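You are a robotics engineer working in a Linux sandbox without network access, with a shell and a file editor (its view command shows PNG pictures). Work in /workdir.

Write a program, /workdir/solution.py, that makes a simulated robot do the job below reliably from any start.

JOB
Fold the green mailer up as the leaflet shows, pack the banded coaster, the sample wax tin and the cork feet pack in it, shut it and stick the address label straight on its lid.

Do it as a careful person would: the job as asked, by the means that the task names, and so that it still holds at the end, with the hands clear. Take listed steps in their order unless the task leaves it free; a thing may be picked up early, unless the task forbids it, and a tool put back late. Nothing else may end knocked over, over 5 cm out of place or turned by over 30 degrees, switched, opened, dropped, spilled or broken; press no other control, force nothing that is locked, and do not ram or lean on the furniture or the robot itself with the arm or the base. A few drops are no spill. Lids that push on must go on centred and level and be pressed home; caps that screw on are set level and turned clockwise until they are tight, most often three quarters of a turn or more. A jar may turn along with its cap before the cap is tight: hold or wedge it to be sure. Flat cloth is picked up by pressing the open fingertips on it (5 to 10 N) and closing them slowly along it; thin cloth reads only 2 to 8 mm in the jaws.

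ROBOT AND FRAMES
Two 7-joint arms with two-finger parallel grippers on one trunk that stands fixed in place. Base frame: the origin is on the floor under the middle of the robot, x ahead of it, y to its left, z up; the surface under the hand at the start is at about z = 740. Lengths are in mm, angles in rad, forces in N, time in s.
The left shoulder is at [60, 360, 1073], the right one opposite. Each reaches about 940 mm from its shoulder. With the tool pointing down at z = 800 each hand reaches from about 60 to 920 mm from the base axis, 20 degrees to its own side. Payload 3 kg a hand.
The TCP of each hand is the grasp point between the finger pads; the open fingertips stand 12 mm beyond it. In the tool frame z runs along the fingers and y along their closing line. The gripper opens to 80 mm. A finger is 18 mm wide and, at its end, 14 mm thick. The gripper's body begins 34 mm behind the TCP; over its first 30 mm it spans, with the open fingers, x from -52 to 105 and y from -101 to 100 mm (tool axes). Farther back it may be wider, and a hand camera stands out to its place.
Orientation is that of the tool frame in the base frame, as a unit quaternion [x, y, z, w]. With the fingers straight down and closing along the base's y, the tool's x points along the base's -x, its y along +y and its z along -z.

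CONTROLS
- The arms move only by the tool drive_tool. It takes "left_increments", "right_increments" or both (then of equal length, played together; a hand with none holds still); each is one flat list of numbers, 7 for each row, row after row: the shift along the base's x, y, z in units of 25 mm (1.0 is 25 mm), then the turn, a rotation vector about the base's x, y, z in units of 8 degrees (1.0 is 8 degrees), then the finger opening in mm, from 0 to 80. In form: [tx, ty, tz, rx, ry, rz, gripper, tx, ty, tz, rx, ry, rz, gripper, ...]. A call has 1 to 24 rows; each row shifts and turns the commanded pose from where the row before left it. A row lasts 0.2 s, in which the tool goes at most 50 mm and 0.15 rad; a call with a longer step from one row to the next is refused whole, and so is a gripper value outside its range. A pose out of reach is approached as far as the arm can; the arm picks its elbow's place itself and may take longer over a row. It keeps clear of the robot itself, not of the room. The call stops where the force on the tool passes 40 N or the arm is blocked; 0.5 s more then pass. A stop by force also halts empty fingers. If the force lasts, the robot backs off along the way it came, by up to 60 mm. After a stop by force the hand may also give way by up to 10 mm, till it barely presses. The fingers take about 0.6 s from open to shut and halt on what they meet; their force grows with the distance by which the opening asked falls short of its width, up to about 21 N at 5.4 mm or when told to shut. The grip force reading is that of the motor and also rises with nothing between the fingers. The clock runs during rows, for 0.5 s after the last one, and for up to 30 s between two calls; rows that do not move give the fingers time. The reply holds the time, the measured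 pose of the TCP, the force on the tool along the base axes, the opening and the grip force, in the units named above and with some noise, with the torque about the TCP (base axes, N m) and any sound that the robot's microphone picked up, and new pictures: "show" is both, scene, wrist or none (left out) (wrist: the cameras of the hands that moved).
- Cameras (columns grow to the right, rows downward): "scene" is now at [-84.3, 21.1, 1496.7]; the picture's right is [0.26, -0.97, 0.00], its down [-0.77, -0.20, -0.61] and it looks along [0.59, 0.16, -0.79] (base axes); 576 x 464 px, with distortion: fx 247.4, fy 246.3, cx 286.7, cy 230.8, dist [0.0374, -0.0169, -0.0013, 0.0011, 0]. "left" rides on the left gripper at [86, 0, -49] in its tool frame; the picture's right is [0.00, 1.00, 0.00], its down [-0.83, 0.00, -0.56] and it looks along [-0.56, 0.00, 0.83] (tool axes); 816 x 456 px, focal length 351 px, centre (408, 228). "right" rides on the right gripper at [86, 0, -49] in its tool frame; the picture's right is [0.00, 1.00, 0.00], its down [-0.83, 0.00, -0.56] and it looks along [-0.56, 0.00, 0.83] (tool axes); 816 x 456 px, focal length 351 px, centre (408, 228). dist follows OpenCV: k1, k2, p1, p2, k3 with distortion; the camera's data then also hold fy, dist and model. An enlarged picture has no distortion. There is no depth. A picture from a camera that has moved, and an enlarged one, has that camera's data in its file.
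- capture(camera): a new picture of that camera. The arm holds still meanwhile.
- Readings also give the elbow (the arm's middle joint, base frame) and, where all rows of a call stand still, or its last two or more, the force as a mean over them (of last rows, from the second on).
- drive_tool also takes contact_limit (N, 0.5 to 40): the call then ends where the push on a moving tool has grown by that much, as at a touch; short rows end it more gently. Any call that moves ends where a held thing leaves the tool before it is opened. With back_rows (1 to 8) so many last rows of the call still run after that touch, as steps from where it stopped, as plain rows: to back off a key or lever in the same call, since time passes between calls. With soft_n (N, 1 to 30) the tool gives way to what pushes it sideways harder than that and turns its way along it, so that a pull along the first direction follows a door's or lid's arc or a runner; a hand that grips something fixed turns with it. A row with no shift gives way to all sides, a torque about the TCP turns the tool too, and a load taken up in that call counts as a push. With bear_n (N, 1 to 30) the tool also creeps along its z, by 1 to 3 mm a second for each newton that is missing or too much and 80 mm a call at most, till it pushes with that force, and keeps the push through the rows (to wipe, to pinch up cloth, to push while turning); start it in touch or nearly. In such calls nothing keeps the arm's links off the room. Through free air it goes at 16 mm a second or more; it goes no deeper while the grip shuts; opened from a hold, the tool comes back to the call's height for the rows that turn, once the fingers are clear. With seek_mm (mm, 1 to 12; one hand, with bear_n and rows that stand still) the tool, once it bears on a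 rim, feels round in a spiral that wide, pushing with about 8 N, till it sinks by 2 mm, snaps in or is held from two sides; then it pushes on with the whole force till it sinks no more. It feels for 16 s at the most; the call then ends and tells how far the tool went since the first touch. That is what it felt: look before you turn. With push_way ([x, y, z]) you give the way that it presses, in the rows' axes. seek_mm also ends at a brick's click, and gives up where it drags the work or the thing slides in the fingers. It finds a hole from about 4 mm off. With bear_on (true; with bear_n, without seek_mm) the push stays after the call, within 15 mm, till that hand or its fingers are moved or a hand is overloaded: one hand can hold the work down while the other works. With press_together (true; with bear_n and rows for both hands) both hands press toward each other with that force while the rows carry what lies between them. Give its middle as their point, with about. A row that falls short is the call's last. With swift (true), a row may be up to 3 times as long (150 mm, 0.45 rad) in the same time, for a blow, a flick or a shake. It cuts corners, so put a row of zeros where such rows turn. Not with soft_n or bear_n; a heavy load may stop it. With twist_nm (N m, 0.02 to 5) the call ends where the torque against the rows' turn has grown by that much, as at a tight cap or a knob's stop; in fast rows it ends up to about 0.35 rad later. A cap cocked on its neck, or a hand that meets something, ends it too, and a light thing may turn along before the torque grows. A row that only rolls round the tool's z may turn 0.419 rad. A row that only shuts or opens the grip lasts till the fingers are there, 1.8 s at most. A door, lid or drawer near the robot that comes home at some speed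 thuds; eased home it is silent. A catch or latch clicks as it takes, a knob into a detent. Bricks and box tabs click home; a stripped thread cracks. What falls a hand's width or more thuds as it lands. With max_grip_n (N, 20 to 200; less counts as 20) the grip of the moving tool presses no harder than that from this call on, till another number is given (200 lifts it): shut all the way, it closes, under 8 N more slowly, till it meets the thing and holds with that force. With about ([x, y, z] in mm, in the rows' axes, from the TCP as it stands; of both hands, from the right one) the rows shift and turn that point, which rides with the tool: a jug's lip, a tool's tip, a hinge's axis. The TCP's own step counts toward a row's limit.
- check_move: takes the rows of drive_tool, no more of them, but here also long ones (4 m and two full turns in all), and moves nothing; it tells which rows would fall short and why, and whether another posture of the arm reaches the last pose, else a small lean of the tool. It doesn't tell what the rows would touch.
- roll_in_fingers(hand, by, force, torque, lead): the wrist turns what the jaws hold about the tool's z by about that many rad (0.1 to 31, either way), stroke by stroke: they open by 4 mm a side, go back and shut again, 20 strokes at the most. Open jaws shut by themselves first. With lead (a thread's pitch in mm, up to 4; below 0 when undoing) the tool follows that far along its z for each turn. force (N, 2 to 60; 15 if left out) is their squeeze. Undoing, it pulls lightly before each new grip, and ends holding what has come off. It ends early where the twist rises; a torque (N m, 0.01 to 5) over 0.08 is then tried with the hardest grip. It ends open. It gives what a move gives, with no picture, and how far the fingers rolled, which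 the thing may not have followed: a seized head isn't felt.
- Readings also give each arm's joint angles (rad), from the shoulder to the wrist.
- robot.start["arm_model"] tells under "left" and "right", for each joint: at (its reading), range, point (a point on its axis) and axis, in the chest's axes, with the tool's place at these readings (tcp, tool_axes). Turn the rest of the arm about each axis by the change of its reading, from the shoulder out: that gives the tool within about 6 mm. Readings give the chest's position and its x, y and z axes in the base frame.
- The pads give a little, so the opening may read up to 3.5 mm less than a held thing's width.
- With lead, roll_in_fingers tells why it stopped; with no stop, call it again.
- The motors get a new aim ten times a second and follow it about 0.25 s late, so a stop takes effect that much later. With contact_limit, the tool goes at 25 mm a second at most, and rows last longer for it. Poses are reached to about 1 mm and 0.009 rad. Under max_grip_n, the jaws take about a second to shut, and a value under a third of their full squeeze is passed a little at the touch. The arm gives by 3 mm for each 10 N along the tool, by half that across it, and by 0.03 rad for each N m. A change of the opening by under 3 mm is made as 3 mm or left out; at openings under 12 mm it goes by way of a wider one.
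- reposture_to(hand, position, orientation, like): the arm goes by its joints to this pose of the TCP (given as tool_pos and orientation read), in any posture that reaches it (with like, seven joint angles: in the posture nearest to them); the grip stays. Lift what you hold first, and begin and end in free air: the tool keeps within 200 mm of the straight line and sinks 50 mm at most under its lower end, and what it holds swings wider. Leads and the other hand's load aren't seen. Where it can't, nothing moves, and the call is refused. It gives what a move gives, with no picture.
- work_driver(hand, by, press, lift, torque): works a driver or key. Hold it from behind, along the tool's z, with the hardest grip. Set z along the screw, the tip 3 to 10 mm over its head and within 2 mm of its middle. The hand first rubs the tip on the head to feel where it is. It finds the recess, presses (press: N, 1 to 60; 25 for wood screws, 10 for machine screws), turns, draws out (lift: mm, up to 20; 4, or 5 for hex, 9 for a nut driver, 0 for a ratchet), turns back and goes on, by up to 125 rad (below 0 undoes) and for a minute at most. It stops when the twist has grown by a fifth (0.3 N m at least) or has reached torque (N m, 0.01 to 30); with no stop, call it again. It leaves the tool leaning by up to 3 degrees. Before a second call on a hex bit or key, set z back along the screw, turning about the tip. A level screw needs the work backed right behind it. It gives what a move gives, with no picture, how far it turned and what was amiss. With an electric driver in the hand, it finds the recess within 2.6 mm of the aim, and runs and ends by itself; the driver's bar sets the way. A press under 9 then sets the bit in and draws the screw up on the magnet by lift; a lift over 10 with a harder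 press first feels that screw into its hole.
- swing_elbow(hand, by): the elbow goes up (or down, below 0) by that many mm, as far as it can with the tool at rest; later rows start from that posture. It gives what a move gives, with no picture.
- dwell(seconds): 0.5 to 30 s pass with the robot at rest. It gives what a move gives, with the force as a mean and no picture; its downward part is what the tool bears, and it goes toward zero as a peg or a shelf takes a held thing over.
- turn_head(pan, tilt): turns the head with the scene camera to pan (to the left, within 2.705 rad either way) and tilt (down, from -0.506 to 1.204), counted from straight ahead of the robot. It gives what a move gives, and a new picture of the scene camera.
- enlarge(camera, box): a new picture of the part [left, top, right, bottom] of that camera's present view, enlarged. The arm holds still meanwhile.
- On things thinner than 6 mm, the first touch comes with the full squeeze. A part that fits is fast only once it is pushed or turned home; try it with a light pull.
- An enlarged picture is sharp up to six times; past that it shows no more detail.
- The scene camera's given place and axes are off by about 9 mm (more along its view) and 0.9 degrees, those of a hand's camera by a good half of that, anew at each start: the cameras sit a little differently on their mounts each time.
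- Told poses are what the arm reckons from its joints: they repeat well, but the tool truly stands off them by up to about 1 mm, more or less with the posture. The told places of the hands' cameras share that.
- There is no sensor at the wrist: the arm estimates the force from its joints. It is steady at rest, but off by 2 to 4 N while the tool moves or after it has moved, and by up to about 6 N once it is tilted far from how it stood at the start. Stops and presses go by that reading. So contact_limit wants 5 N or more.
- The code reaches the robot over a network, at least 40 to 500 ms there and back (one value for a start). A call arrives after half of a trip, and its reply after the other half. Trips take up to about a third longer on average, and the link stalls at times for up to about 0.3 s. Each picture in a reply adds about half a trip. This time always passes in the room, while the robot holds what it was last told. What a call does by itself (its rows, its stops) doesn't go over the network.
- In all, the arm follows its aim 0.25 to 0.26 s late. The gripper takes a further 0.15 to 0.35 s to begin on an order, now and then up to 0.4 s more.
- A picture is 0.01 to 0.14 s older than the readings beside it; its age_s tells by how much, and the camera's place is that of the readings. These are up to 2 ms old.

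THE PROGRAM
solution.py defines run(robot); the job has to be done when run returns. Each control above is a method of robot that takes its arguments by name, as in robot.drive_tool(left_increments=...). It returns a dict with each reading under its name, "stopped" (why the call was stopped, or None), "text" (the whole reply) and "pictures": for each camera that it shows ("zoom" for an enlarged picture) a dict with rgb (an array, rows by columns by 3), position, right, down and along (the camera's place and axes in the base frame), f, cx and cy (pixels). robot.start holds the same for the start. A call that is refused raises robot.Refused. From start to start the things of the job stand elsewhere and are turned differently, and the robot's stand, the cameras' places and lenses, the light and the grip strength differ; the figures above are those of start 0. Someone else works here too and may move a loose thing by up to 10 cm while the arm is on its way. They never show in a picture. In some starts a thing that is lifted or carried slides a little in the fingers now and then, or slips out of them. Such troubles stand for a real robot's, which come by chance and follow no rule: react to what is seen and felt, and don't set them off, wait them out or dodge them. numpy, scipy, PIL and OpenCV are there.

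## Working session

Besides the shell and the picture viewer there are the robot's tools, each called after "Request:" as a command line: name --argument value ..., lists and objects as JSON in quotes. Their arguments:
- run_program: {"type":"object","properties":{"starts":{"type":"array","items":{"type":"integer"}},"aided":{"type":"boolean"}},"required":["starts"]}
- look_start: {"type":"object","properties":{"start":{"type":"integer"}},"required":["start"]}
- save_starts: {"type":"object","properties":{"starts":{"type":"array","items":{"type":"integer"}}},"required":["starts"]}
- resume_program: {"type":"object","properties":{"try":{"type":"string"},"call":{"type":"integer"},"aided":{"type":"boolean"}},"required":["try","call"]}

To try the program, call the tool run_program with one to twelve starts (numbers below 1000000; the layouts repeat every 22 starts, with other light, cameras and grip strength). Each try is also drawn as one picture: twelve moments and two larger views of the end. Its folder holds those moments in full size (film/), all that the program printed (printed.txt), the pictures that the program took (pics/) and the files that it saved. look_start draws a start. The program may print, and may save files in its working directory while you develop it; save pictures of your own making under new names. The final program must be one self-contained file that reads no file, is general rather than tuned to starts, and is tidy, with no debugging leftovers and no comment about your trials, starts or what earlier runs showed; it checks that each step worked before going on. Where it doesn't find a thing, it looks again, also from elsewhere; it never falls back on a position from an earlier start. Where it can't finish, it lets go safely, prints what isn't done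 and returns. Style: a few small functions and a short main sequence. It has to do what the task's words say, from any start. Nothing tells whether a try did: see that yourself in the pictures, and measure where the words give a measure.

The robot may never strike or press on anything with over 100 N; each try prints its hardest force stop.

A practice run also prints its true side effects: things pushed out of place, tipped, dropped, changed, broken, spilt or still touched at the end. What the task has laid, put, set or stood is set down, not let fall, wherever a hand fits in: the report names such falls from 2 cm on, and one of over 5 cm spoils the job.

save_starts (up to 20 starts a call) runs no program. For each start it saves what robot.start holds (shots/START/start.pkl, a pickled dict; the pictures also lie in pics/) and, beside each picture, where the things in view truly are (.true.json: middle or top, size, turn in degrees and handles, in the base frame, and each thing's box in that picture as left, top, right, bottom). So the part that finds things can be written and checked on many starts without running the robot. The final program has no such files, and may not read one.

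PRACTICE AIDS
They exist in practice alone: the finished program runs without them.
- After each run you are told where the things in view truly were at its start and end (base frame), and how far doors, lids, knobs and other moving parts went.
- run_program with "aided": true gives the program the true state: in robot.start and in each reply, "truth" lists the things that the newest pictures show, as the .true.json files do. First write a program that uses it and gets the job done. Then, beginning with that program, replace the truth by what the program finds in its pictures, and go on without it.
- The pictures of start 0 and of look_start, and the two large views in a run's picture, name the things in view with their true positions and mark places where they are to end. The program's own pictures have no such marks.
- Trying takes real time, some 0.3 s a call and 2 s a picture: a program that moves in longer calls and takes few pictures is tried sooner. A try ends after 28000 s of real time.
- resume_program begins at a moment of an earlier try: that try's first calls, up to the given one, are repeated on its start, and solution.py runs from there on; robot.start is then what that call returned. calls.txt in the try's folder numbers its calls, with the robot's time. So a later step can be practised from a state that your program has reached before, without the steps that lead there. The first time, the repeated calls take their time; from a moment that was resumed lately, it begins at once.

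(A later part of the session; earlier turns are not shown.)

```bash
cd /workdir; cat solution.py | sed -n 560,1130p
```

```text
                count = int(np.linalg.norm(face[k] - face[k - 1]) / 6)
                blends += [(first + (k - 1) % len(face), first + k, (n + 0.5) / count) for n in range(count)]
            first += len(face)
        start, end, share = np.array(blends + [(0, 1, 0)]).T
        blends = np.zeros((len(share), len(corners)))
        blends[range(len(share)), start.astype(int)], blends[range(len(share)), end.astype(int)] = 1 - share, share
        local, flat = self.local(blends @ corners), self.project(corners)
        pixels, scale = self.flatten(local), self.focus / np.maximum(local[:, 2:], 15)
        normals = (flat[end.astype(int)] - flat[start.astype(int)])[:, ::-1] * (-1, 1)
        normals /= np.linalg.norm(normals, axis=1, keepdims=True) + 1e-6
        steps = np.arange(-reach - 4, reach + 4.1, 0.5)
        lines = pixels[:, None] + (normals * scale)[:, None] * steps[:, None]
        covered = self.sample(self.silhouette(faces), lines)
        level, green, wood = (self.sample(image, lines) for image in (self.level, self.green, self.wood))
        drop = (level[:, :-4] - level[:, 4:])[:, 6:-6]
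        best = (drop * green[:, 2:-14] * wood[:, 14:-2] / (1 + (steps[8:-8] / reach) ** 2)).argmax(1) + 8
        rows = np.arange(len(best))[:, None]
        near = best[:, None] + np.arange(-6, 7)
        profile = level[rows, near]
        inside = np.clip((profile - profile[:, -1:]) / np.maximum(profile[:, :1] - profile[:, -1:], 1), 0, 1)
        offset = steps[best] + 0.5 * (inside.sum(1) - 6.5)
        good = (green[rows, near[:, :1]] * wood[rows, near[:, -1:]] > 0.5).all(1) \
            & (covered[:, (steps > 3) & (steps < 5)].max(1) < 0.5) & (covered[:, steps == -3][:, 0] > 0.5)
        return blends[good], (pixels + normals * scale * offset[:, None])[good], (normals / scale)[good]


def fit_mailer(views, box, angles, loose=(), calibrate=False):
    """The place and the crease angles, and the cameras' errors if asked, that put the outline on the edges."""
    errors = views[0].errors
    guess = np.r_[box.origin[:2], box.yaw, [angles[key] for key in PANELS]]
    play = [0.01 if calibrate else 2 if key in loose else 0.8 if angles[key] else 0.4 for key in PANELS]
    spread = np.r_[10, 10, 3, play]
    numbers = guess.copy()
    if calibrate:
        numbers, guess = np.concatenate([guess, *errors.values()]), np.r_[guess, np.zeros(18)]
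        spread = np.r_[spread, 3, 3, 6, 0.3, 0.3, 0.3, [1.5, 1.5, 4, 0.15, 0.15, 0.15] * 2]

    def faces(numbers):
        if calibrate:
            errors.update(zip(errors, numbers[-18:].reshape(3, 6)))
        return mailer_faces(Frame.flat(*numbers[:3]), dict(zip(PANELS, numbers[3:])))

    def misses(numbers):
        corners = np.vstack(faces(numbers))
        return np.concatenate([((view.project(blends @ corners) - pixels) * normals).sum(1)
                               for view, (blends, pixels, normals) in zip(views, edges)])

    for reach in (14, 10, 6, 4, 3, 2):
        edges = [view.edges(faces(numbers), reach) for view in views]
        miss = misses(numbers)
        rates = np.column_stack([(misses(numbers + step) - miss) / 0.01 for step in 0.01 * np.diag(spread)])
        change = np.zeros(len(numbers))
        for _ in range(6):
            weights = 1 / (1 + ((miss + rates @ change) / (0.25 * reach)) ** 2)
            normal = (rates.T * weights) @ rates + np.eye(len(numbers))
            change = -np.linalg.solve(normal, (rates.T * weights) @ miss + (numbers - guess) / spread)
        numbers = numbers + change * spread
    faces(numbers)
    return Frame.flat(*numbers[:3]), dict(zip(PANELS, numbers[3:]))


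def search(view, look, place, turns, reach, step):
    """The place near a given one where a thing's drawing matches the picture best, both cast on its plane."""
    def contrast(picture):
        return picture - cv2.GaussianBlur(picture, (0, 0), look.blur / step)

    inner, outer = int(look.size / step), int((look.size + reach) / step)
    grid = np.dstack([*np.mgrid[-outer:outer + 1, -outer:outer + 1] * step, np.zeros((2 * outer + 1,) * 2)])
    plan = contrast(view.sample(getattr(view, look.image), view.project(place.at(grid))))
    plan[::2] += 0.02  # a faint grain keeps blank parts from matching by chance
    shifts, eye, found = grid[inner:-inner, inner:-inner], place.local(view.position), []
    allowed = place.at(shifts)[..., 0] > look.front
    for turn in turns:
        drawing = np.zeros((6 * inner + 3,) * 2, np.float32)
        for shade, faces in look.layers:
            for face in faces:
                rays = face @ rot(UP, turn).T - eye
                cast = eye - rays * eye[2] / np.minimum(rays[:, 2:], -20)
                cv2.fillPoly(drawing, [np.int32(np.round(3 * (cast[:, 1::-1] / step + inner) + 1))], shade)
        pattern = contrast(cv2.resize(drawing, (2 * inner + 1,) * 2, interpolation=cv2.INTER_AREA))
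        _, score, _, (column, row) = cv2.minMaxLoc(cv2.matchTemplate(plan, pattern, cv2.TM_CCOEFF_NORMED) * allowed)
        found.append((score, turn, shifts[row, column]))
    score, turn, shift = max(found, key=lambda item: item[0])
    return place.moved(shift, turn), score


def spot(view, look, place, reach):
    """Where near this place a loose thing stands in a picture, and how well it matches (up to 1)."""
    place, swing = place.moved((0, 0, look.height)), look.swing

    def match(guess, reach, step, notch):
        turns = notch * np.arange(-(swing // notch), swing // notch + 1)
        return search(view, look, guess, turns, reach, step)

    tall = look.layers[-1][1][0][0, 2]
    count = int(reach * tall / np.linalg.norm(view.position - place.origin) / 10) + 1
    tiles = (np.arange(count) * 2 + 1) * reach / count - reach
    place, score = max((match(place.moved((u, v, 0)), reach / count + 3, 1.5, 9) for u in tiles for v in tiles),
                       key=lambda item: item[1])
    for step, notch in ((1.5, 4), (1, 1.5), (0.7, 0.5)):
        swing = min(swing, 4 * notch)
        place, score = match(place, 10 * step, step, notch)
    return place.moved((0, 0, -look.height)), score


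class Eyes:
    """Keeps track of the mailer and finds the loose things."""

    def __init__(self, rig):
        self.rig, self.robot = rig, rig.robot
        self.errors, self.table, self.misled = {}, None, []
        self.wide = View(self.robot.turn_head(pan=0.05, tilt=0.92)['pictures']['scene'], 'scene', self.errors)
        self.forget()

    def forget(self):
        self.errors.update({camera: np.zeros(6) for camera in ('scene', 'left', 'right')})
        self.box, self.angles, self.seen = None, dict.fromkeys(PANELS, 0), {}

    def overview(self, middle, radius):
        """An enlarged picture of the scene camera."""
        ring = self.wide.project(middle + disc(radius)[0])
        window = np.clip([ring.min(0), ring.max(0)], 0, self.wide.level.shape[::-1])
        reply = self.robot.enlarge(camera='scene', box=window.astype(int).ravel().tolist())
        return View(reply['pictures']['zoom'], 'scene', self.errors)

    def closeup(self, side):
        return View(self.robot.capture(camera=HAND[side])['pictures'][HAND[side]], HAND[side], self.errors)

    def seek(self, view, place, reach, swing):
        """The mailer's rough place, and how well it matches."""
        shape = mailer_faces(Frame(np.zeros(3), np.eye(3)), self.angles)
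        return search(view, Look('green', [(1, shape)], 0, 340, 60), place, range(-swing, swing + 1, 5), reach, 5)

    def calibrate(self, views):
        """Find the cameras' errors on the flat blank, from a scene picture and some of the hands."""
        told = self.box
        box = fit_mailer(views[1:], self.seek(views[1], told, 75, 0)[0], self.angles)[0]
        true, seen = views[0].local(box.origin), views[0].local(told.origin)
        right, down = np.degrees(true[:2] / true[2] - seen[:2] / seen[2])
        self.errors['scene'] = vec(0, 0, 0, -down, right, 0)
        self.box = fit_mailer(views, box, self.angles, calibrate=True)[0]

    def sweep(self, view, box):
        """Crease angles that explain the picture better, found by changing one crease after another."""
        @lru_cache(None)
        def cost(angles):
            return view.misfit(mailer_faces(box, dict(zip(PANELS, angles)))) + 3 * abs(angles - start).sum()

        def bent(angles, k):
            def best(options):
                return min(((*angles[:k], angle, *angles[k + 1:]) for angle in options), key=cost)

            return best(best([angles[k], *range(-12, 121, 12)])[k] + vec(0, -4, 4))

        start = vec(*self.angles.values())
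        beam = [tuple(start)]
        for _ in range(5):
            last, beam = beam, sorted({bent(angles, k) for angles in beam for k in range(len(start))}, key=cost)[:3]
            if beam == last or view.misfit(mailer_faces(box, dict(zip(PANELS, beam[0])))) < 200:
                break
        return dict(zip(PANELS, beam[0]))

    def locate(self, side=RIGHT, **angles):
        """Measure the mailer anew; the angles are those expected of the creases that were worked."""
        angles = {part(name, side): angle for name, angle in angles.items()}
        self.angles.update(angles)
        views = [self.overview(self.box.at((0, 70, 30)), 330)]
        views += [self.closeup(hand) for hand in HAND if self.rig.pose(hand)[0][2] < 1000]
        fits, guess = [], (self.box, self.angles)
        for stage in range(4):
            fit = fit_mailer(views, *guess, angles)
            fits += [(views[0].misfit(mailer_faces(*option)) + bias, option)
                     for option, bias in ((fit, 0), (guess, 200))]
            misfit, (box, fitted) = min(fits, key=lambda item: item[0])
            if misfit < 300 or stage == 3:
                break
            if stage == 1:
                guess = self.seek(views[0], self.seek(views[0], box, 130, 30)[0], 30, 5)[0], self.angles
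            else:
                box = fit[0] if stage else box
                guess = box, self.sweep(views[0], box)
        self.box, self.seen = box, fitted
        changed = [key for key in PANELS if len(views) == 1 and abs(fitted[key] - self.angles[key]) > 10]
        self.angles.update({key: fitted[key] for key in changed + [key for key in angles if angles[key] % 90]})
        if misfit > 3000:
            raise Snag('the mailer does not look as it should')
        return box

    def demand(self, side=RIGHT, **least):
        for name, angle in least.items():
            if self.seen[part(name, side)] < angle:
                raise Snag('the %s is not folded far enough' % name.replace('_', ' '))

    def stayed(self):
        """Whether the mailer is still where it was."""
        before, corners = self.box, vec((-100, -64, 0), (100, 64, 0))
        return np.linalg.norm(self.locate().at(corners) - before.at(corners), axis=1).max() < 6

    def recheck(self):
        if not self.stayed():
            raise Snag('the mailer has moved')

    def clings(self, side):
        """Whether card hides a fingertip from this hand's camera."""
        view, (position, tool) = self.closeup(side), self.rig.pose(side)
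        tips = vec(*product([9], np.outer((-1, 1), self.rig.width(side) / 2 + vec(2, 3, 4)).ravel(), (1, 3, 5)))
        return view.sample(view.green, view.project(position + tips @ tool.T)[None]).mean() > 0.25

    def find(self, name):
        """Search the table for a loose thing; gives its place and the picture.

        The scene camera looks first and then a hand's, unless the scene camera has misled twice.
        """
        look, doubt = LOOKS[name]._replace(front=self.table.front + 10), self.misled.count(name) > 1
        areas = [Frame.flat(540, y, -90) for y in ((-330, 0, 330) if name == 'label' else (330, 0))]
        for close, area in product((doubt, not doubt), areas):
            if close:
                side = LEFT if area.origin[1] >= 0 else RIGHT
                self.rig.enter(side, [area.on(side).pose((180, 0, 340), DOWN, OUT)])
                view = self.closeup(side)
                self.rig.park(side)
            else:
                view = self.overview(area.at((0, 0, look.height)), 380)
            place, score = spot(view, look, area, 380)
            if score > look.least:
                return place, view
        raise Snag('the %s was not found' % name)

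    def refine(self, name, place):
        """The thing's place as the left hand sees it from nearby."""
        look = LOOKS[name]
        found, score = spot(self.closeup(LEFT), look._replace(swing=min(18, look.swing)), place, 20)
        if score < look.least + 0.08:
            self.misled.append(name)
            raise Snag('the %s is not where it was' % name)
        return found

    def lies_inside(self, name):
        """Whether the left hand sees the thing on the mailer's floor or on the coaster."""
        look, view = LOOKS[name], self.closeup(LEFT)
        for level in (3, 15):
            found, score = spot(view, look, self.box.moved((0, 0, level)), 75)
            if score > 0.65 * look.least and (abs(self.box.local(found.origin)[:2]) < (85, 50)).all():
                return True
        return False

    def label_on_lid(self):
        """The label's u, v and turn, if it lies on the lid."""
        box, look = self.locate(), LOOKS['label']._replace(height=68, swing=27)
        found, score = spot(self.overview(box.at((0, 0, 68)), 160), look, box, 40)
        return (*box.local(found.origin)[:2], found.yaw - box.yaw) if score > look.least - 0.1 else None

    def measure_table(self, view):
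        """Its edges, and the leaflet on it, from a scene picture of the flat blank."""
        pixels, (x, y, _) = view.project(GRID), self.box.origin
        top = tidied(view.sample(view.wood | view.green, pixels), (3, 3), (5, 5))[:, abs(GRID[0, :, 1] - y - 80) < 200]
        xs = GRID[:, :1, 0]
        front = np.clip(np.median((xs * (top == 0) * (xs < x - 100)).max(0)), x - 200, x - 130)
        back = np.clip(np.median((xs * top).max(0)), x + 300, x + 480)
        tall = tidied(view.sample(view.white, pixels), (15, 15), (1, 41)) * (xs > x)
        self.table = Table(front, back, np.ones(tall.shape), clearance(1 - tall))

    def chart(self, names=()):
        """Map how far each spot of the table is from these loose things and from all that is not table."""
        view = self.overview(self.box.at((0, 70, 0)), 520)
        if not self.table:
            self.measure_table(view)
        pixels = view.project(GRID)
        free = tidied(view.sample(view.wood | view.green, pixels), (3, 3), (1, 1))
        hidden = view.sample(view.silhouette(mailer_faces(self.box, self.angles)), pixels)
        hidden = cv2.dilate(hidden, np.ones((5, 5))) > 0
        free[hidden] = self.table.room[hidden] > 0
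        free[GRID[..., 0] < self.table.front + 15] = 1
        for name in names:
            with suppress(Snag):
                spots, corners = self.find(name)[0].local(GRID), LOOKS[name].layers[0][1][0]
                free[(abs(spots) < abs(corners).max(0))[..., :2].all(2)] = 0
        self.table = self.table._replace(room=clearance(free))

    def crowding(self, pose):
        """How much too near a hand that comes down to this pose gets to the wall and to the mailer."""
        hand, card = pose[0] + HULL @ pose[1].T, mailer_outline(self.box, self.angles, 10)
        gaps = np.linalg.norm(card[:, None, :2] - hand[:, :2], axis=2)[card[:, 2:] > hand[:, 2] - 8]
        return max(0, hand[:, 0].max() - self.table.back + 4) + 25 - gaps.min(initial=25)


def survey(rig, eyes):
    """Find the flat blank, and look at it with both hands to learn how the cameras truly sit."""
    for side in HAND:
        rig.park(side)
    eyes.forget()
    middle = Frame.flat(480, 40, -90)
    views = [eyes.overview(middle.at((0, 90, 0)), 460)]
    box, score = eyes.seek(views[0], middle, 220, 45)
    if score < 0.55:
        raise Snag('the blank was not found')
    eyes.box = box = fit_mailer(views, box, eyes.angles)[0]
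    for side in HAND:
        poses = [box.on(side).pose(point, DOWN, camera, 80) for point, camera in
                 (((150, -20, 200), FRONT), ((-50, -20, 200), FRONT), ((70, 130, 190), OUT), ((80, -40, 120), OUT))]
        rig.enter(side, poses)
        for pose in poses:
            rig.go(side, [pose] + STILL)
            views.append(eyes.closeup(side))
        rig.park(side)
    if views[0].differs(eyes.overview(middle.at((0, 90, 0)), 460)):
        raise Snag('the blank has moved')
    eyes.calibrate(views)
    eyes.recheck()


# ---------------------------------------------------------------- front and back wall

BACK_CREASE = vec(0, 63.8, 1.45)
LID_CREASE = vec(0, 63.8, 69.35)


def edge_pose(box, tilt, push, dip=87, height=0.8, opening=70):
    """The near fingertip against the blank's front edge, with the base tilted about its back crease."""
    edge = BACK_CREASE - (194 - push) * along(tilt) + (45, 0, height)
    return box.tip(edge + opening / 2 * along(dip - 90), along(dip), OUT, opening)


def wall_pose(box, tilt, dip, height=0, opening=0, reach=50):
    """The grip on the front wall, with the base tilted about its back crease."""
    crease = BACK_CREASE - 127.6 * along(tilt) + (45, 0, height)
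    return box.pose(crease - reach * along(dip), along(dip), OUT, opening)


def pin_pose(box, u, v, height=0):
    """The left hand's shut fingers on the blank, leaning out of the way."""
    return box.tip((u, v, 9 + height), rot(UP, 45) @ along(120), (1, -1, 0), 0)


def pin(rig, box, u, v):
    rig.go(LEFT, [pin_pose(box, u, v, 30)], 25)
    rig.go(LEFT, [pin_pose(box, u, v)], 10)
    rig.press(LEFT, 27, STILL * 4, bear_on=True)


def unpin(rig, shift):
    rig.press(LEFT, 8, STILL * 3)
    position, _ = rig.aim[LEFT] = rig.pose(LEFT)
    rig.go(LEFT, [(position + (0, 0, 30), None, None), (position + shift, None, None)])


def feel_edge(rig, box, dip, height, give):
    """Push on till the edge springs the finger open by so much; gives how far that took."""
    for push in np.arange(1, 17, 1.2):
        rig.go(box.side, [edge_pose(box, 0, push, dip, height)], 3)
        if rig.width(box.side) > 70 + give:
            break
    return push


def lever_edge(rig, box):
    """Lever the front edge up by friction, so that it stays a little off the table."""
    side, start = RIGHT, edge_pose(box, 0, -7)
    rig.go(side, [raised(start, 20), raised(start, 5)], 15)
    rig.go(side, [start], 3)
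    rig.press(side, 6, STILL * 3)
    rig.aim[side] = raised(start, -1)[:2]
    push = feel_edge(rig, box, 87, 0.8, 1.45)
    rig.go(side, [edge_pose(box, tilt, push + 1) for tilt in (1.5, 5, 11, 18, 26, 34)] + STILL * 2, 10)
    rig.go(side, [edge_pose(box, 30, push - 6), edge_pose(box, 28, -25)], 11)
    rig.aim[side] = rig.pose(side)


def scoop_edge(rig, box):
    """Lever the raised edge up again, slip the finger under it and grip; tells if that worked."""
    side = box.side
    rig.go(side, [edge_pose(box, 0, -16, 72, 25)], 20)
    rig.go(side, [edge_pose(box, 0, -14, 72, 4)], 8)
    push = feel_edge(rig, box, 72, 4, 0.5)
    arc = (5, 0.5, 72), (12, 1.5, 70), (20, 3, 64), (28, 5, 58), (36, 8, 56), (42, 12, 56)
    rig.go(side, [edge_pose(box, tilt, push + more, dip, 4) for tilt, more, dip in arc], 8)
    rig.go(side, [edge_pose(box, 42, push + 12, 56, 4, 40), wall_pose(box, 47, 58, opening=40, reach=57)], 5)
    if not has_card(rig, side):
        rig.go(side, [fingers(70), edge_pose(box, 40, -25)], 20)
    return rig.holding[side]


def has_card(rig, side):
    rig.go(side, [fingers(0)], jolts=1)
    rig.holding[side] = 1.2 < rig.width(side) < 8
    return rig.holding[side]


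def grip_card(rig, side):
    if not has_card(rig, side):
        raise Snag('the %s hand has missed the card' % HAND[side])


def release_card(rig, eyes, side, opening):
    """Open the fingers and draw them off the card; if it clings to one, set it back, grip it and open anew."""
    for _ in range(4):
        rig.go(side, [fingers(share * opening) for share in (0.2, 0.35, 0.5, 0.75, 1, 1)])
        position, tool = rig.aim[side] = rig.pose(side)
        rig.go(side, [(position - 33 * tool[:, 2], None, None)], 15)
        if not eyes.clings(side):
            return
        rig.go(side, [(position, None, None)], 15)
        grip_card(rig, side)
    raise Snag('the card clings to the fingers')


def approach(rig, eyes, side, poses, height=CLEAR):
    """Bring the hand to the first of poses(box), wherever the mailer is by then; gives the mailer's frame."""
    for _ in range(3):
        rig.enter(side, poses(eyes.box), height)
        if eyes.stayed():
            return eyes.box
    raise Snag('the mailer keeps moving')


def shift_mailer(rig, eyes, side, needs):
    """Slide the mailer, which this hand holds, to the place that best meets the needs."""
    start, goal = eyes.box, best_place(eyes.table, eyes.box, eyes.angles, needs)
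    position, tool = rig.aim[side]
    rig.go(side, [(origin + turn @ start.local(position), turn @ start.turn.T @ tool, None) for origin, turn in
                  between((start.origin, start.turn), (goal.origin, goal.turn), 20, 0.05)] + STILL, 25)
    eyes.box = goal
    return goal


def lift_front(rig, box, tilt, dip):
    """Get a deep grip on the front wall while the left hand pins the blank down."""
    pin(rig, box, 0, 105)
    if dip > 35:
        way = [wall_pose(box, tilt, dip, opening=50, reach=reach) for reach in (130, 55)]
        rig.go(RIGHT, [(position, wall_pose(box, 0, max(60, dip))[1], 50) for position, _, _ in way], 20)
        grip_card(rig, RIGHT)
    else:
        tilt = 47
        for _ in range(5):
            lever_edge(rig, box)
            if scoop_edge(rig, box):
                break
        else:
            raise Snag('the front edge would not lift')
    rig.go(RIGHT, [wall_pose(box, share * tilt, 60, reach=57) for share in (0.64, 0.32, 0.04)], 11)
    rig.go(RIGHT, [fingers(16), wall_pose(box, 0, 60, opening=16)], 5)
    grip_card(rig, RIGHT)
    unpin(rig, (0, 0, 50))


def roll_over(rig, box):
    """Swing the base over the pinned back wall and back again."""
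    pin(rig, box, -60, 200)
    forth = (15, 60), (30, 60), (45, 60), (60, 64), (75, 72), (90, 80)
    rig.go(RIGHT, [wall_pose(box, *point) for point in forth], 11)
    rig.press(RIGHT, 12, [wall_pose(box, 102, 84), wall_pose(box, 104, 108)], 8, bear_on=True)
    unpin(rig, (0, 150, 150))
    rig.press(RIGHT, 10, [wall_pose(box, *point) for point in ((114, 109), (126, 110), (135, 111))], 6)
    rig.press(RIGHT, 10, STILL * 20)
    rig.aim[RIGHT] = rig.pose(RIGHT)
    back = (122, 108), (105, 100), (90, 85), (75, 78), (55, 80), (35, 85), (15, 90), (0, 90)
    rig.go(RIGHT, [wall_pose(box, tilt, dip, 4 if tilt > 20 else 11) for tilt, dip in back], 11)


def overbend_front(rig, eyes, box):
    rig.press(RIGHT, 6)
    rig.press(RIGHT, 6, [wall_pose(box, 0, 121, 4)] + STILL * 18, 8)
    rig.go(RIGHT, [wall_pose(box, 0, 100, 4), wall_pose(box, 0, 72, 4)], 15)
    release_card(rig, eyes, RIGHT, 56)
    rig.go(RIGHT, [wall_pose(box, 0, 72, opening=56, reach=150)], 15)


def raise_back(rig, eyes):
    box, tilt = eyes.box, eyes.seen['base', 0]
    rig.enter(LEFT, [pin_pose(box, 0, 105, 30), pin_pose(box, -60, 160)])
    rig.enter(RIGHT, [edge_pose(box, 0, -7, height=150), edge_pose(box, 0, -7, height=20), wall_pose(box, 0, 60),
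                      wall_pose(box, 90, 90)])
    eyes.recheck()
    lift_front(rig, box, tilt, tilt + eyes.seen['front', 0])
    eyes.angles.update({('base', 0): 0, ('front', 0): 60})
    roll_over(rig, shift_mailer(rig, eyes, RIGHT, ROLLING))
    rig.park(LEFT)


def raise_walls(rig, eyes):
    eyes.chart(('coaster', 'tin', 'cork'))
    if eyes.seen['back', 0] < 30:
        raise_back(rig, eyes)
    else:
        hold_front(rig, eyes, RIGHT, 65, 45)
        rig.go(RIGHT, [wall_pose(eyes.box, 0, 90, 11)], 11)
    eyes.angles.update({('front', 0): 90, ('back', 0): 62})
    overbend_front(rig, eyes, shift_mailer(rig, eyes, RIGHT, WALLING))
    rig.park(RIGHT)
    eyes.locate(front=62, back=62)
    eyes.demand(front=45, back=45)


# ---------------------------------------------------------------- side walls

WALL = dict(front_ear=90, back_ear=90, outer=90, top=90, inner=90)
HEEL = -104.7


def hold_pose(box, angle, opening=0, height=0, u=64):
    """The grip on the front wall, which stands at this angle."""
    return box.pose((u, -63.8, 1.45) - (50 + height) * along(angle), along(angle), OUT, opening)


def hold_front(rig, eyes, side, angle, u=64):
    box = approach(rig, eyes, side, lambda box: [hold_pose(box.on(side), angle, 50, height, u) for height in (70, 0)])
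    rig.go(side, [hold_pose(box.on(side), angle, 50, height, u) for height in (50, 0)], 20)
    grip_card(rig, side)


def free_front(rig, eyes, box, angle):
    release_card(rig, eyes, box.side, 36)
    rig.go(box.side, [hold_pose(box, angle, 36, 90)], 20)


def ear_pose(box, end, wall, angle, reach, outward, backward, turn, height=0):
    """The shut fingers behind an ear of the back (end 1) or front (end -1) wall."""
    up, inward = vec(0, end * cos(wall), sin(wall)), vec(0, -end * sin(wall), cos(wall))
    ear = vec(cos(angle), 0, 0) + inward * sin(angle)
    behind = vec(sin(angle), 0, 0) - inward * cos(angle)
    z = -unit(vec(np.tan(np.radians(outward)), np.tan(np.radians(backward)), 1))
    point = (99.8, end * 63.8, 1.45) + (39 - 3 * end) * up + reach * ear + (14.5 + end / 2) * behind
    return box.tip(point - height * z, z, (cos(turn), -sin(turn), 0), 0)


def crease_ear(rig, side, way, back):
    rig.go(side, way, 12)
    rig.wait(4)
    rig.go(side, back, 20)


def crease_ears(rig, box):
    """Overbend both ears of this side, so that they stay about square."""
    def front(angle, reach=45, height=0):
        return ear_pose(box, -1, 88, angle, reach, 20, 0, 30, height)

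    def back(angle, reach=44, outward=20, backward=-10, turn=70, wall=72, height=0):
        return ear_pose(box, 1, wall, angle, reach, outward, backward, turn, height)

    side, behind = box.side, back(-25, 52, 27, -15, 0, 66)
    fore = [front(-12, 38)] + [front(angle) for angle in (15, 40, 65, 90, 115, 135, 149)]
    around = [box.pose((195, 10, 130), lean(27), OUT, 0)]
    around += [(behind[0] + box.axes @ shift, *behind[1:]) for shift in ((42, 0, 50), (38, 0, 0), (20, 0, 0))]
    aft = [back(0, 52, 27, -15, 0), back(30, 52, 27, -15, 10), back(60, 50, 22, -12, 35), back(90, 48, 20, -10, 55),
           back(120, turn=60), back(145), back(160), back(174)]
    rig.enter(side, [front(-12, 38, 100)] + fore + around + aft)
    crease_ear(rig, side, fore, [front(120), front(90), front(65), front(65, height=70)])
    rig.go(side, around[:3])
    crease_ear(rig, side, around[3:] + aft, [back(150), back(130, 42), back(115, 42, height=25), back(100, height=80)])


def inner_pose(box, u, z, outward, opening):
    """The inner fingertip at (u, z); it keeps to the front of a flap that points at the leaflet."""
    shy = np.interp(u, (130, 210), (0, 27)) * np.interp(box.yaw, (-75, -65), (0, box.side == RIGHT))
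    point = vec(u, -5 - shy, z) + (opening / 2 + 7) * lean(outward - 90)
    return box.tip(point, lean(outward), FRONT, opening)


def flap_pose(box, angle, outward, under=14, into=1.5):
    """The shut fingers under the free edge of the side flap, which is raised by this angle."""
    flap = lean(-90 - angle)
    edge = (103.2, 0, 1.45) + 139 * flap + 1.45 * lean(-angle)
    point = edge + under * (lean(outward) if angle + outward < 90 else -flap) + (7 - into) * lean(outward - 90)
    return inner_pose(box, point[0], point[2], outward, 0)


def roll_poses_side(box):
    """The inner finger leads the inner wall over the ears and down."""
    arc = (25, 20, 40), (50, 20, 70), (75, 20, 70), (95, 15, 66), (115, 8, 58), (130, 0, 52)
    return [inner_pose(box, 100 - 48 * sin(angle) + 5 * cos(angle), 72 + 48 * cos(angle) + 5 * sin(angle), *hand)
```

```bash
cd /workdir; cat solution.py | sed -n 1130,1703p
```

```text
    return [inner_pose(box, 100 - 48 * sin(angle) + 5 * cos(angle), 72 + 48 * cos(angle) + 5 * sin(angle), *hand)
            for angle, *hand in arc]


def straddle_pose(box, opening, z, outward=0):
    """The fingers on both faces of the double wall."""
    return box.tip((104.7 - max(opening, 9.5) / 2, 0, z), lean(outward), FRONT, opening)


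def palm_pose(box, outward, opening):
    """The same, with the hand tilted about its palm, which rests on the wall's top."""
    return box.pose((100, 0, 76) + 35 * lean(outward), lean(outward), FRONT, opening)


def tip_up(rig, box, tilt, front, pivot=HEEL):
    """The hand that holds the front wall tips the box toward itself."""
    rig.go(-box.side, [hold_pose(box.tipped(tilt * k / 3, pivot).on(-box.side), front) for k in (1, 2, 3)], 10)
    return box.tipped(tilt, pivot)


def lift_flap(rig, box, rest, tilt, front):
    """Tip the box, get under the side flap, which rests at this angle, and raise it while the box is set down."""
    side, tipped, rest = box.side, tip_up(rig, box, tilt, front), max(0, rest - 8)
    stages = list(zip(tilt * vec(1, 1, 0.75, 0.4, 0, 0, 0, 0), np.maximum(rest, (0, 12, 28, 46, 65, 76, 84, 91))))
    poses = [flap_pose(box.tipped(now, HEEL), angle, now + (15 if angle else 12), 16, 3) for now, angle in stages]
    beside = [flap_pose(tipped, rest, tilt + 8, -70, -10), flap_pose(tipped, rest, tilt + 8, 24, -12)]
    rig.enter(side, beside + poses + roll_poses_side(box))
    rig.go(side, beside[1:], 20)
    for (now, _), pose in zip(stages, poses):
        rig.together({side: [pose], -side: [hold_pose(box.tipped(now, HEEL).on(-side), front)]}, 8)


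def push_flap(rig, box, angle):
    """Push the side flap upright from the angle at which it rests."""
    side, rest = box.side, min(50, angle - 2)
    beside = [flap_pose(box, rest, 8, -60, -16), flap_pose(box, rest, 8, 14, -14)]
    way = [flap_pose(box, angle, min(15, angle / 4.5)) for angle in (rest, rest / 2 + 30, 60, 70, 77, 84, 90)]
    rig.enter(side, beside + way + roll_poses_side(box), TABLE + 180)
    rig.go(side, beside[1:], 20)
    rig.go(side, way, 10)


def roll_wall(rig, box):
    side, rig.clicks = box.side, 0
    rig.go(side, roll_poses_side(box), 10)
    rig.go(side, [straddle_pose(box, opening, max(29, opening - 4)) for opening in range(48, 19, -4)], 5)


def lock_wall(rig, box):
    """Pinch the double wall and press on it; ease its tabs along the floor till they click into their slots."""
    side = box.side
    rig.go(side, [straddle_pose(box, 14, 29, -3), straddle_pose(box, 7.5, 29, 2), straddle_pose(box, 7.5, 29, 8)],
           5, turn=0.04)
    rig.begun.add(side)
    for force in (21, 21, 18, 24, 21):
        rig.go(side, [straddle_pose(box, 7.5, 29, outward) for outward in (-6, 8, 0)], turn=0.06, jolts=2)
        rig.press(side, 29, STILL * 14)
        rig.press(side, 29, [fingers(14)] + STILL * 10)
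        if rig.clicks < 2:
            rig.press(side, force, STILL * 5 + [fingers(10.5)] + STILL * 6)
            rig.press(side, force, [palm_pose(box, -8.5, 10.5)], turn=0.005)
            rig.press(side, 29, STILL * 5 + [palm_pose(box, 0, 14)] + STILL * 6, turn=0.02)
        position, _ = rig.aim[side] = rig.pose(side)
        rig.go(side, [(position + (0, 0, 9), None, None)])
        if rig.clicks >= 2:
            return
    raise Snag('the tabs did not click home')


def leave_wall(rig, box):
    rig.go(box.side, [fingers(26)] + STILL + [box.tip((99, 0, 110), DOWN, FRONT, 26)], 15)
    rig.park(box.side)


def ear_grip_pose(box, wall, opening=0, away=0):
    """The grip on the back ear, with the back wall at this angle."""
    point = (99.8, 63.8, 1.45) - 46 * along(180 - wall) - 44 * along(90 - wall)
    return box.pose(point - away * along(165 - wall), along(165 - wall), FRONT, opening)


def span_pose(box, shift=0, height=0, tilt=16, opening=80):
    """One fingertip on the top edge of the back ear, the other against the front wall."""
    skew = rot(UP, -10)
    point = (103, 20 + shift, 58.5 + height) - (opening / 2 + 14) * skew @ along(-tilt)
    return box.tip(point, skew @ along(90 - tilt), skew @ OUT, opening)


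def stand_walls(rig, eyes, side):
    """Bring front and back wall upright by their ears, and leave the other hand holding them so."""
    def raising(box):
        return [ear_grip_pose(box.on(side), wall) for wall in (62, 72, 82, 91)]

    box = approach(rig, eyes, side, lambda box: [ear_grip_pose(box.on(side), 62, 30, 70)] + raising(box)).on(side)
    rig.go(side, [ear_grip_pose(box, 62, 30)], 15)
    grip_card(rig, side)
    rig.press(side, 6, raising(box)[1:], 8)
    rig.press(side, 22, bear_on=True)
    rig.enter(-side, [span_pose(box.on(-side), -30, 70), span_pose(box.on(-side))])
    other = eyes.locate(-side, back=90, outer=8).on(-side)
    rig.go(-side, [span_pose(other, -30, 22)], 10)
    rig.go(-side, [span_pose(other, -12, 20), span_pose(other, -2, 12), span_pose(other, 0, 3)], 6)
    rig.press(-side, 22)
    rig.press(-side, 22, [span_pose(other, 0, 3, 0, 76)] + STILL * 4, 2, bear_on=True)
    away = [ear_grip_pose(box, 91, 22, 50), box.tip((170, -20, 170), lean(8), FRONT, 0)]
    rig.go(side, [fingers(22)] + STILL + away, 20)


def leave_front(rig, eyes, box):
    """The hand that holds the front wall sets the box down and lets go; both hands leave."""
    holder = box.on(-box.side)
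    rig.go(holder.side, [hold_pose(holder, 88), hold_pose(holder, 78)], 10)
    free_front(rig, eyes, holder, 78)
    rig.park(box.side)
    rig.park(holder.side)


def fold_ears(rig, eyes, side, pivot):
    hold_front(rig, eyes, -side, 78)
    box = eyes.locate(front=78).on(side)
    crease_ears(rig, tip_up(rig, box, 22, 88, pivot))
    rig.rise(side)
    leave_front(rig, eyes, box)
    eyes.locate(side, front=65, front_ear=87, back_ear=87)
    eyes.demand(side, front_ear=65, back_ear=65)


def crease_flap(rig, eyes, side):
    rest = eyes.seen['outer', side]
    if rest < 28:
        hold_front(rig, eyes, -side, 78)
        box = eyes.locate(front=78).on(side)
        lift_flap(rig, box, rest, 22, 88)
        rig.wait(3)
        rig.go(side, [inner_pose(box, u, z, 15, 0) for u, z in ((135, 120), (180, 105), (215, 160))], 20)
        leave_front(rig, eyes, box)
    eyes.locate(side, front=65, outer=42)
    eyes.demand(side, outer=28)


def first_wall(rig, eyes, side):
    stand_walls(rig, eyes, side)
    box = eyes.locate(front=88, back=88).on(side)
    eyes.demand(front=76, back=76)
    push_flap(rig, box, eyes.seen['outer', side])
    rig.press(-side, 10, bear_on=True)
    box = eyes.locate(side, outer=88).on(side)
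    eyes.demand(side, outer=75)
    roll_wall(rig, box)
    rig.aim[-side] = rig.pose(-side)
    rig.go(-side, [span_pose(box.on(-side), -6, 15), span_pose(box.on(-side), -20, 70)], 8)
    lock_wall(rig, box)
    leave_wall(rig, box)
    rig.park(-side)


def second_wall(rig, eyes, side):
    rest = eyes.seen['outer', side]
    hold_front(rig, eyes, -side, 87)
    box = eyes.locate().on(side)
    if rest < 38:
        lift_flap(rig, box, rest, 26, 87)
    else:
        push_flap(rig, box, rest)
    box = eyes.locate(side, outer=90).on(side)
    eyes.demand(side, outer=75)
    roll_wall(rig, box)
    free_front(rig, eyes, box.on(-side), 87)
    lock_wall(rig, box)
    rig.park(-side)
    eyes.box = Frame.flat(*box.origin[:2], -90)
    rig.go(side, [straddle_pose(box, 8, 31)] + STILL + [straddle_pose(eyes.box.on(side), 8, 31)], 8)
    leave_wall(rig, eyes.box.on(side))


def close_side(rig, eyes, side, roll):
    if side not in rig.begun and eyes.seen['inner', side] < 24:
        roll(rig, eyes, side)
    eyes.locate(side, front=88, back=89, **WALL)
    eyes.demand(side, outer=80, inner=70)


# ---------------------------------------------------------------- packing

# How high above its foot a thing is gripped, and for each turn of the jaws its width and their opening.
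GRIPS = {'coaster': (91, [(0, 12, 48)]),
         'tin': (17, [(turn, 44, 62) for turn in range(-60, 91, 30)]),
         'cork': (17, [(0, 36, 56), (90, 70, 80)])}
Grip = namedtuple('Grip', 'height turn width opening pitch tool')


def grip_poses(place, grip):
    """A pose from which the hand's camera sees the thing, and the pose that takes it."""
    tool = place.turn @ rot(UP, grip.turn) @ grip.tool
    return [(place.origin + (grip.height + 70) * tool[:, 2] / tool[2, 2], tool, grip.opening),
            (place.at((0, 0, grip.height + 20 * abs(tool[2, 1]))), tool, grip.opening)]


def best_grip(rig, eyes, name, place, view):
    """The grip that has room around it and suits the left arm."""
    (height, turns), options = GRIPS[name], []
    tilts = (0, 0), (12, 0), (24, 0), (0, 7), (12, 7), (12, 12), (22, 12)
    for (turn, width, opening), (pitch, roll), camera in product(turns, tilts, (-1, 1)):
        turned = place.moved((0, 0, 0), turn)
        aside = np.sign(turned.local(rig.arms[LEFT].points[1])[0])
        tool = rot(FRONT, -aside * roll) @ axes(DOWN, vec(0, camera, 0)) @ rot(FRONT, pitch)
        grip = Grip(height, turn, width, opening, pitch, tool)
        look, take = grip_poses(place, grip)
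        cost = 0.2 * pitch + 0.6 * roll + width / 4 + (take[1][0, 0] > 0) - 20 * view.bareness(turned, width)
        options.append((cost + max(eyes.crowding(look), eyes.crowding(take)), grip))
    least, best = np.inf, None
    for cost, grip in sorted(options, key=lambda option: option[0]):
        if cost + 7 > least:
            break
        look, take = grip_poses(place, grip)
        cost += rig.cost(LEFT, [raised(look, 80), look, take])
        if cost < least:
            least, best = cost, grip
    if not best or eyes.crowding(grip_poses(place, best)[1]) > 22:
        raise Snag('the %s is out of reach' % name)
    return best


def pick(rig, eyes, name):
    """Take a thing with the left hand; gives the grip."""
    place, view = eyes.find(name)
    grip = best_grip(rig, eyes, name, place, view)
    rig.enter(LEFT, grip_poses(place, grip))
    pose = grip_poses(eyes.refine(name, place), grip)[1]
    rig.go(LEFT, [raised(pose, 50), raised(pose, 30)], 20)
    rig.go(LEFT, [pose], 5, contact_limit=12)
    rig.go(LEFT, [fingers(0)])
    if not 0.86 * grip.width - 3 < rig.width(LEFT) < grip.width + 3:
        raise Snag('the %s is not in the fingers' % name)
    rig.holding[LEFT], rig.source = True, raised(pose, 0, 0)
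    rig.begun.add(name)
    rig.go(LEFT, [raised(pose, 25, 0)], 10)
    rig.go(LEFT, [raised(pose, 180, 0)], 25)
    return grip


def set_down(rig, pose):
    """Lower the load to the pose, or till it touches."""
    if rig.width(LEFT) < 6:
        raise Snag('the load has slipped out of the fingers')
    rig.go(LEFT, [raised(pose, 20)], 10, contact_limit=12)
    rig.feel(LEFT, [pose])


def put_coaster(rig, eyes, grip):
    """Stand it on the floor, leaning, and let it down on one finger."""
    foot = vec(47, 5, 2.9)

    def held(box, angle, height=0):
        point = foot + 87 * lean(90 + angle) + 6 * lean(180 + angle) + (0, 0, height)
        position, tool, _ = box.pose(point, lean(angle - 90), FRONT)
        return position, tool @ rot(FRONT, grip.pitch), 0

    def propped(box):
        stages = (42, 18, 16), (36, 10, 16), (30, 4, 16), (24, 0, 15), (18, 0, 7)
        return [box.tip(foot + 95 * lean(90 + angle) + depth * lean(-outward) + 40 * lean(-90 - outward),
                        lean(-outward), FRONT, 80) for angle, outward, depth in stages]

    box = approach(rig, eyes, LEFT, lambda box: [held(box, 80, 150), held(box, 66)] + propped(box), CLEAR + 60)
    lower = propped(box)
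    away = lower[-1][0] - 10 * box.axes[:, 0], *lower[-1][1:]
    rig.go(LEFT, [held(box, 74, 85)], 15)
    set_down(rig, held(box, 66))
    rig.go(LEFT, [fingers(opening) for opening in (18, 26, 34, 42, 50, 58, 66, 74, 80)])
    rig.go(LEFT, lower + [away], 3)
    rig.go(LEFT, [raised(away, 150)], 20)


def put_flat(rig, eyes, grip):
    """The tin goes on the coaster, the cork feet beside it or, if held by their ends, in front of the tin."""
    point, outward, pitch = {44: ((25, 8, 15), -6, 7), 36: ((-58, 0, 7), 12, 0), 70: ((25, -35, 19), -6, 3)}[grip.width]
    opening = min(80, grip.width + 10)

    def held(box, height, opening=0):
        z, gap = lean(outward), 2 + grip.width / 2 * sin(abs(outward)) + 25 * sin(abs(grip.pitch - pitch))
        position, tool, _ = box.pose(point + vec(0, 0, height + gap) - 17 * z, z, FRONT)
        return position, tool @ rot(FRONT, pitch), opening

    box = approach(rig, eyes, LEFT, lambda box: [held(box, 130), held(box, 0)], CLEAR + 25)
    rig.go(LEFT, [held(box, 70)], 20)
    set_down(rig, held(box, 0))
    rig.go(LEFT, [fingers(opening)] + STILL + [held(box, 150, opening)], 20)


def is_packed(rig, eyes, name):
    """Look into the mailer, from a second place if need be."""
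    poses = [eyes.box.pose(point, DOWN, FRONT, 80) for point in ((0, 0, 190), (-30, 0, 150))]
    if np.linalg.norm(rig.pose(LEFT)[0] - poses[0][0]) > 150:
        rig.enter(LEFT, poses)
    for pose in poses:
        rig.go(LEFT, [pose] + STILL)
        eyes.locate()
        packed = eyes.lies_inside('lying coaster' if name == 'coaster' else name)
        if packed:
            break
    rig.park(LEFT)
    return packed


def pack(rig, eyes, name, put):
    if name not in rig.begun or not is_packed(rig, eyes, name):
        put(rig, eyes, pick(rig, eyes, name))
        if not is_packed(rig, eyes, name):
            raise Snag('the %s is not in the mailer' % name)


# ---------------------------------------------------------------- the lid

def wing_pose(box, angle, reach, opening, away=0):
    """From the side: the front fingertip behind the lid's wing, which is folded by this angle."""
    point = vec(92.2 + reach * cos(angle) + 1.5 * sin(angle) + 4.5, 63.8 - reach * sin(angle) + 1.5 * cos(angle), 125)
    point[1] += opening / 2 + 14 * np.clip((105 - angle) / 30, 0, 1)
    return box.tip(point - away * lean(60), lean(60), (1, 0, -1), opening)


def crease_wing(rig, box, depth):
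    """Sweep the wing round against the lid and pinch it there, so that it stays square."""
    sweep = [wing_pose(box, *point) for point in
             ((-27, 46, 20), (0, 40, 20), (25, 40, 20), (50, 40, 40), (75, 38, 60), (100, 36, 70), (120, 34, 70))]
    pinch = [wing_pose(box, angle, -depth / cos(angle), 3 - depth * sin(angle) / cos(angle))
             for angle in (130, 140, 150)]
    rig.enter(box.side, sweep)
    rig.go(box.side, sweep[1:], 10)
    rig.go(box.side, pinch[:2] + [raised(pinch[2], 0, 12)] + STILL * 3, 6)
    rig.wait(4)
    rig.go(box.side, [sweep[-1], wing_pose(box, 90, 36, 70), wing_pose(box, 90, 36, 70, 60)], 15)


def tuck_pose(box, lid, tuck, opening=0, away=0):
    """The grip on the tuck flap; lid is the lid's angle over the shut box."""
    point = LID_CREASE + (58, 0, 0) - 124.4 * along(lid) - (35 + away) * along(lid - tuck)
    return box.pose(point, along(lid - tuck), OUT, opening)


def crease_tuck(rig, box, rest):
    bend = [tuck_pose(box, 90 + 2.5 * k, max(rest, 17.5 * k)) for k in range(1, 7)]
    rig.enter(box.side, [tuck_pose(box, 90, rest, 40, 100), tuck_pose(box, 90, rest, 40)] + bend)
    rig.go(box.side, [tuck_pose(box, 90, rest, 40)], 20)
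    grip_card(rig, box.side)
    rig.go(box.side, bend, 12)
    rig.wait(2)
    rig.go(box.side, [tuck_pose(box, 98, 75), tuck_pose(box, 90, 55), fingers(50)] + STILL
           + [tuck_pose(box, 90, 55, 50, 90)], 20)


def fold_wing(rig, eyes, side, u):
    """Crease this side's wing while the other hand holds the box; pinch deeper if it has sprung back before."""
    depth, least = (21, 85) if eyes.seen['wing', side] < 45 else (26, 78)
    eyes.chart()
    hold_front(rig, eyes, -side, 90, u)
    if side == LEFT:
        eyes.locate()
        shift_mailer(rig, eyes, -side, CREASING)
    box = eyes.locate().on(side)
    crease_wing(rig, box, depth)
    rig.park(side)
    release_card(rig, eyes, -side, 36)
    rig.park(-side)
    eyes.locate(side, wing=91)
    eyes.demand(side, wing=least)


def fold_tuck(rig, eyes):
    """Crease the tuck flap; the hand that holds the box then draws back before it rises, to keep off the flap."""
    if eyes.seen['tuck', 0] < 35:
        hold_front(rig, eyes, LEFT, 90, 52)
        crease_tuck(rig, eyes.locate(), eyes.angles['tuck', 0])
        rig.park(RIGHT)
        box = shift_mailer(rig, eyes, LEFT, SHUTTING)
        release_card(rig, eyes, LEFT, 36)
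        rig.go(LEFT, [box.on(LEFT).tip((52, -124, 78), DOWN, OUT)], 20)
        rig.park(LEFT)
    eyes.locate(tuck=56)
    eyes.demand(tuck=35)


def vee_pose(box, lid, tuck, dip, depth, slack=0):
    """The crease between lid and tuck flap wedged this deep between the fingertips."""
    rear, fore = dip - lid, lid - tuck + 180 - dip
    back, front = (depth * sin(rear) + 1.45) / cos(rear) + slack, (depth * sin(fore) + 1.45) / cos(fore)
    point = LID_CREASE - 124.4 * along(lid) + depth * along(dip) + (back - front) / 2 * along(dip - 90)
    return box.tip(point, along(dip), OUT, min(80, back + front))


def swing_lid(rig, eyes, start):
    """Fold the tuck flap under and keep it so while the lid swings down from this angle."""
    box = eyes.box

    def over(shift, height, dip):
        point = LID_CREASE - (124.4 + height) * along(start) + shift * along(start - 90) + 37 * along(dip - 90)
        return box.tip(point, along(dip), OUT, 60)

    near = [over(-40, 55, start), over(-42, 20, start), over(-45, 0, start + 8)]
    swing = [vee_pose(box, start, 104, start + 20, 20, 6), vee_pose(box, start - 2, 114, start + 23, 27)]
    swing += [vee_pose(box, lid, 123, lid + 25, 31) for lid in np.linspace(start - 4, 21, 8)]
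    rig.enter(RIGHT, near + swing)
    eyes.recheck()
    rig.go(RIGHT, near, 12)
    rig.go(RIGHT, swing, 8)
    rig.go(RIGHT, [push_pose(box, 21, 62, swing[-1][2]), push_pose(box, 19, 76, 50), push_pose(box, 17)], 5)


def push_pose(box, lid, dip=90, opening=60):
    """The rear fingertip on the lid."""
    point = LID_CREASE - 90 * along(lid) + 1.5 * along(lid - 90) - opening / 2 * along(dip - 90)
    return box.tip(point, along(dip), OUT, opening)


def shut(rig, eyes):
    if eyes.seen['lid', 0] < 60:
        swing_lid(rig, eyes, min(90, 90 - eyes.seen['lid', 0]))
    else:
        rig.enter(RIGHT, [push_pose(eyes.box, 30), push_pose(eyes.box, 0)])
    rig.go(RIGHT, [push_pose(eyes.box, 1)], 4)
    rig.press(RIGHT, 12)
    gap = rig.pose(RIGHT)[0][2] - push_pose(eyes.box, 0)[0][2]
    rig.go(RIGHT, [push_pose(eyes.box, 30)], 6)
    rig.park(RIGHT)
    eyes.locate(lid=91, tuck=89)
    eyes.demand(lid=86, tuck=80)
    if gap > 0:
        raise Snag('the lid does not go home')


# ---------------------------------------------------------------- the label

Pinch = namedtuple('Pinch', 'side dip skew')


def pinch_pose(frame, pinch, point, dip, opening, away=0):
    """From the front and askew, with the jaws closing on the faces of a sheet that dips along v."""
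    skew = rot(along(dip - 90), pinch.skew)
    return frame.on(pinch.side).tip(point - away * skew @ along(dip), skew @ along(dip), -skew @ OUT, opening)


def peel_poses(feeder, pinch):
    """Up to the end that stands out of the feeder, and away with it."""
    stages = (0, 36, 40), (0, 36, 0), (15, 0, 0), (50, 0, 0), (150, 0, 0)
    return [pinch_pose(feeder, pinch, vec(0, -45 + min(8, height / 6), 80 + height), pinch.dip, opening, away)
            for height, opening, away in stages]


def label_pose(box, pinch, slope, height=0, opening=0, back=0):
    """The label's far end at the back of the lid, and its near end in the fingers."""
    chord = 102 - max(0, 46 - slope) ** 2 / 400
    return pinch_pose(box, pinch, (0, 57 - back, 69 + height) - chord * along(slope), 52, opening)


def take_label(rig, eyes):
    """Peel it off with the hand and at the slant that suit best; gives that pinch."""
    def cost(pinch):
        poses = peel_poses(feeder, pinch)
        habit = 0.15 * pinch.dip - 0.1 * pinch.skew + 10 * pinch.side + 15 * (pinch in rig.begun)
        return habit + rig.cost(pinch.side, poses[-1:] + poses[:2])

    feeder, _ = eyes.find('label')
    pinch = min(map(Pinch._make, product(HAND, (38, 45, 52), (14, 22, 30))), key=cost)
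    poses = peel_poses(feeder, pinch)
    rig.begun.add(pinch)
    rig.rise(-pinch.side, CLEAR + 170)
    rig.enter(pinch.side, poses[:2])
    rig.go(pinch.side, poses[1:2], 10)
    rig.go(pinch.side, [fingers(0)] + STILL)
    rig.go(pinch.side, poses[2:4], 6)
    rig.go(pinch.side, poses[4:], 15)
    if rig.width(pinch.side) < 0.1:
        raise Snag('the label is not in the fingers')
    return pinch


def lay_label(rig, eyes, pinch):
    """Touch the far end down, lay the rest toward the front and let go while the other hand holds it."""
    side = pinch.side
    box = approach(rig, eyes, side, lambda box: [label_pose(box, pinch, 59, 50), label_pose(box, pinch, 12)])
    rig.go(side, [label_pose(box, pinch, 59, 10)], 20)
    rig.go(side, [label_pose(box, pinch, slope) for slope in (59, 54, 46, 36, 26, 18, 13)], 5)
    rig.enter(-side, [box.on(-side).tip((15, 40, 79), (-0.6, -0.3, -1), OUT, 0)])
    rig.press(-side, 6, bear_on=True)
    rig.go(side, [label_pose(box, pinch, 13, 0, 6), label_pose(box, pinch, 13, 5, 16)] + STILL
           + [label_pose(box, pinch, 13, 5, 16, 35)], 3)
    rig.park(side)
    rig.park(-side)


def stick_label(rig, eyes):
    if not eyes.label_on_lid():
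        lay_label(rig, eyes, take_label(rig, eyes))
    if not eyes.label_on_lid():
        raise Snag('the label is not on the lid')


def smooth_label(rig, eyes):
    def dab(v, height):
        return eyes.box.tip((0, v, 68 + height), DOWN, FRONT, 24)

    rig.enter(RIGHT, [dab(48, 10), dab(-48, 10)])
    for v in np.linspace(48, -48, 6):
        rig.go(RIGHT, [dab(v, 10), dab(v, 6)], 10)
        rig.press(RIGHT, 8)
        rig.aim[RIGHT] = rig.pose(RIGHT)
        rig.go(RIGHT, [dab(v, 14)], 10)
    rig.park(RIGHT)
    offset = eyes.label_on_lid()
    if not offset or abs(offset[1]) > 12 or abs(offset[2]) > 8:
        raise Snag('the label does not lie straight on the lid')


STEPS = [
    ('find the blank', survey),
    ('raise the front and the back wall', raise_walls),
    ('fold the left ears in', fold_ears, LEFT, -172),
    ('fold the right ears in', fold_ears, RIGHT, HEEL),
    ('crease the right flap', crease_flap, RIGHT),
    ('roll the right wall over', close_side, RIGHT, first_wall),
    ('roll the left wall over', close_side, LEFT, second_wall),
    ('pack the coaster', pack, 'coaster', put_coaster),
    ('pack the tin', pack, 'tin', put_flat),
    ('pack the cork feet', pack, 'cork', put_flat),
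    ('fold the left wing in', fold_wing, LEFT, 75),
    ('fold the right wing in', fold_wing, RIGHT, 52),
    ('fold the tuck flap in', fold_tuck),
    ('shut the lid', shut),
    ('stick the label on', stick_label),
    ('press the label down', smooth_label)]


def let_go(rig, eyes):
    """Put back what is carried, open both hands, draw them back along the fingers and park them."""
    rig.wait(1)
    if rig.source and rig.holding[LEFT] and rig.width(LEFT) > 6:
        rig.enter(LEFT, [raised(rig.source, 40)])
        rig.feel(LEFT, [rig.source])
    rig.source = None
    for side in HAND:
        position, tool = rig.aim[side] = rig.pose(side)
        if position[2] < CLEAR - 50:
            if rig.holding[side] and rig.width(side) < 6:
                release_card(rig, eyes, side, 24)
            else:
                rig.go(side, [fingers(min(80, rig.width(side) + 14))] + STILL)
            rig.go(side, [(position - 60 * tool[:, 2], None, None)], 15)
            rig.rise(side)
    for side in HAND:
        rig.park(side)


def attempt(rig, eyes, step, details):
    """Do a step; if it goes wrong, let go, look again and begin it anew."""
    for again in range(5):
        try:
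            if again:
                let_go(rig, eyes)
                if step is not survey:
                    eyes.locate()
            step(rig, eyes, *details)
            return True
        except (Snag, rig.robot.Refused) as snag:
            print('Trouble:', snag)
    return False


def run(robot):
    rig = Rig(robot)
    eyes = Eyes(rig)
    for number, (_, step, *details) in enumerate(STEPS):
        if not attempt(rig, eyes, step, details):
            with suppress(Snag, robot.Refused):
                let_go(rig, eyes)
            print('Not done:', '; '.join(task for task, *_ in STEPS[number:]))
            return
```

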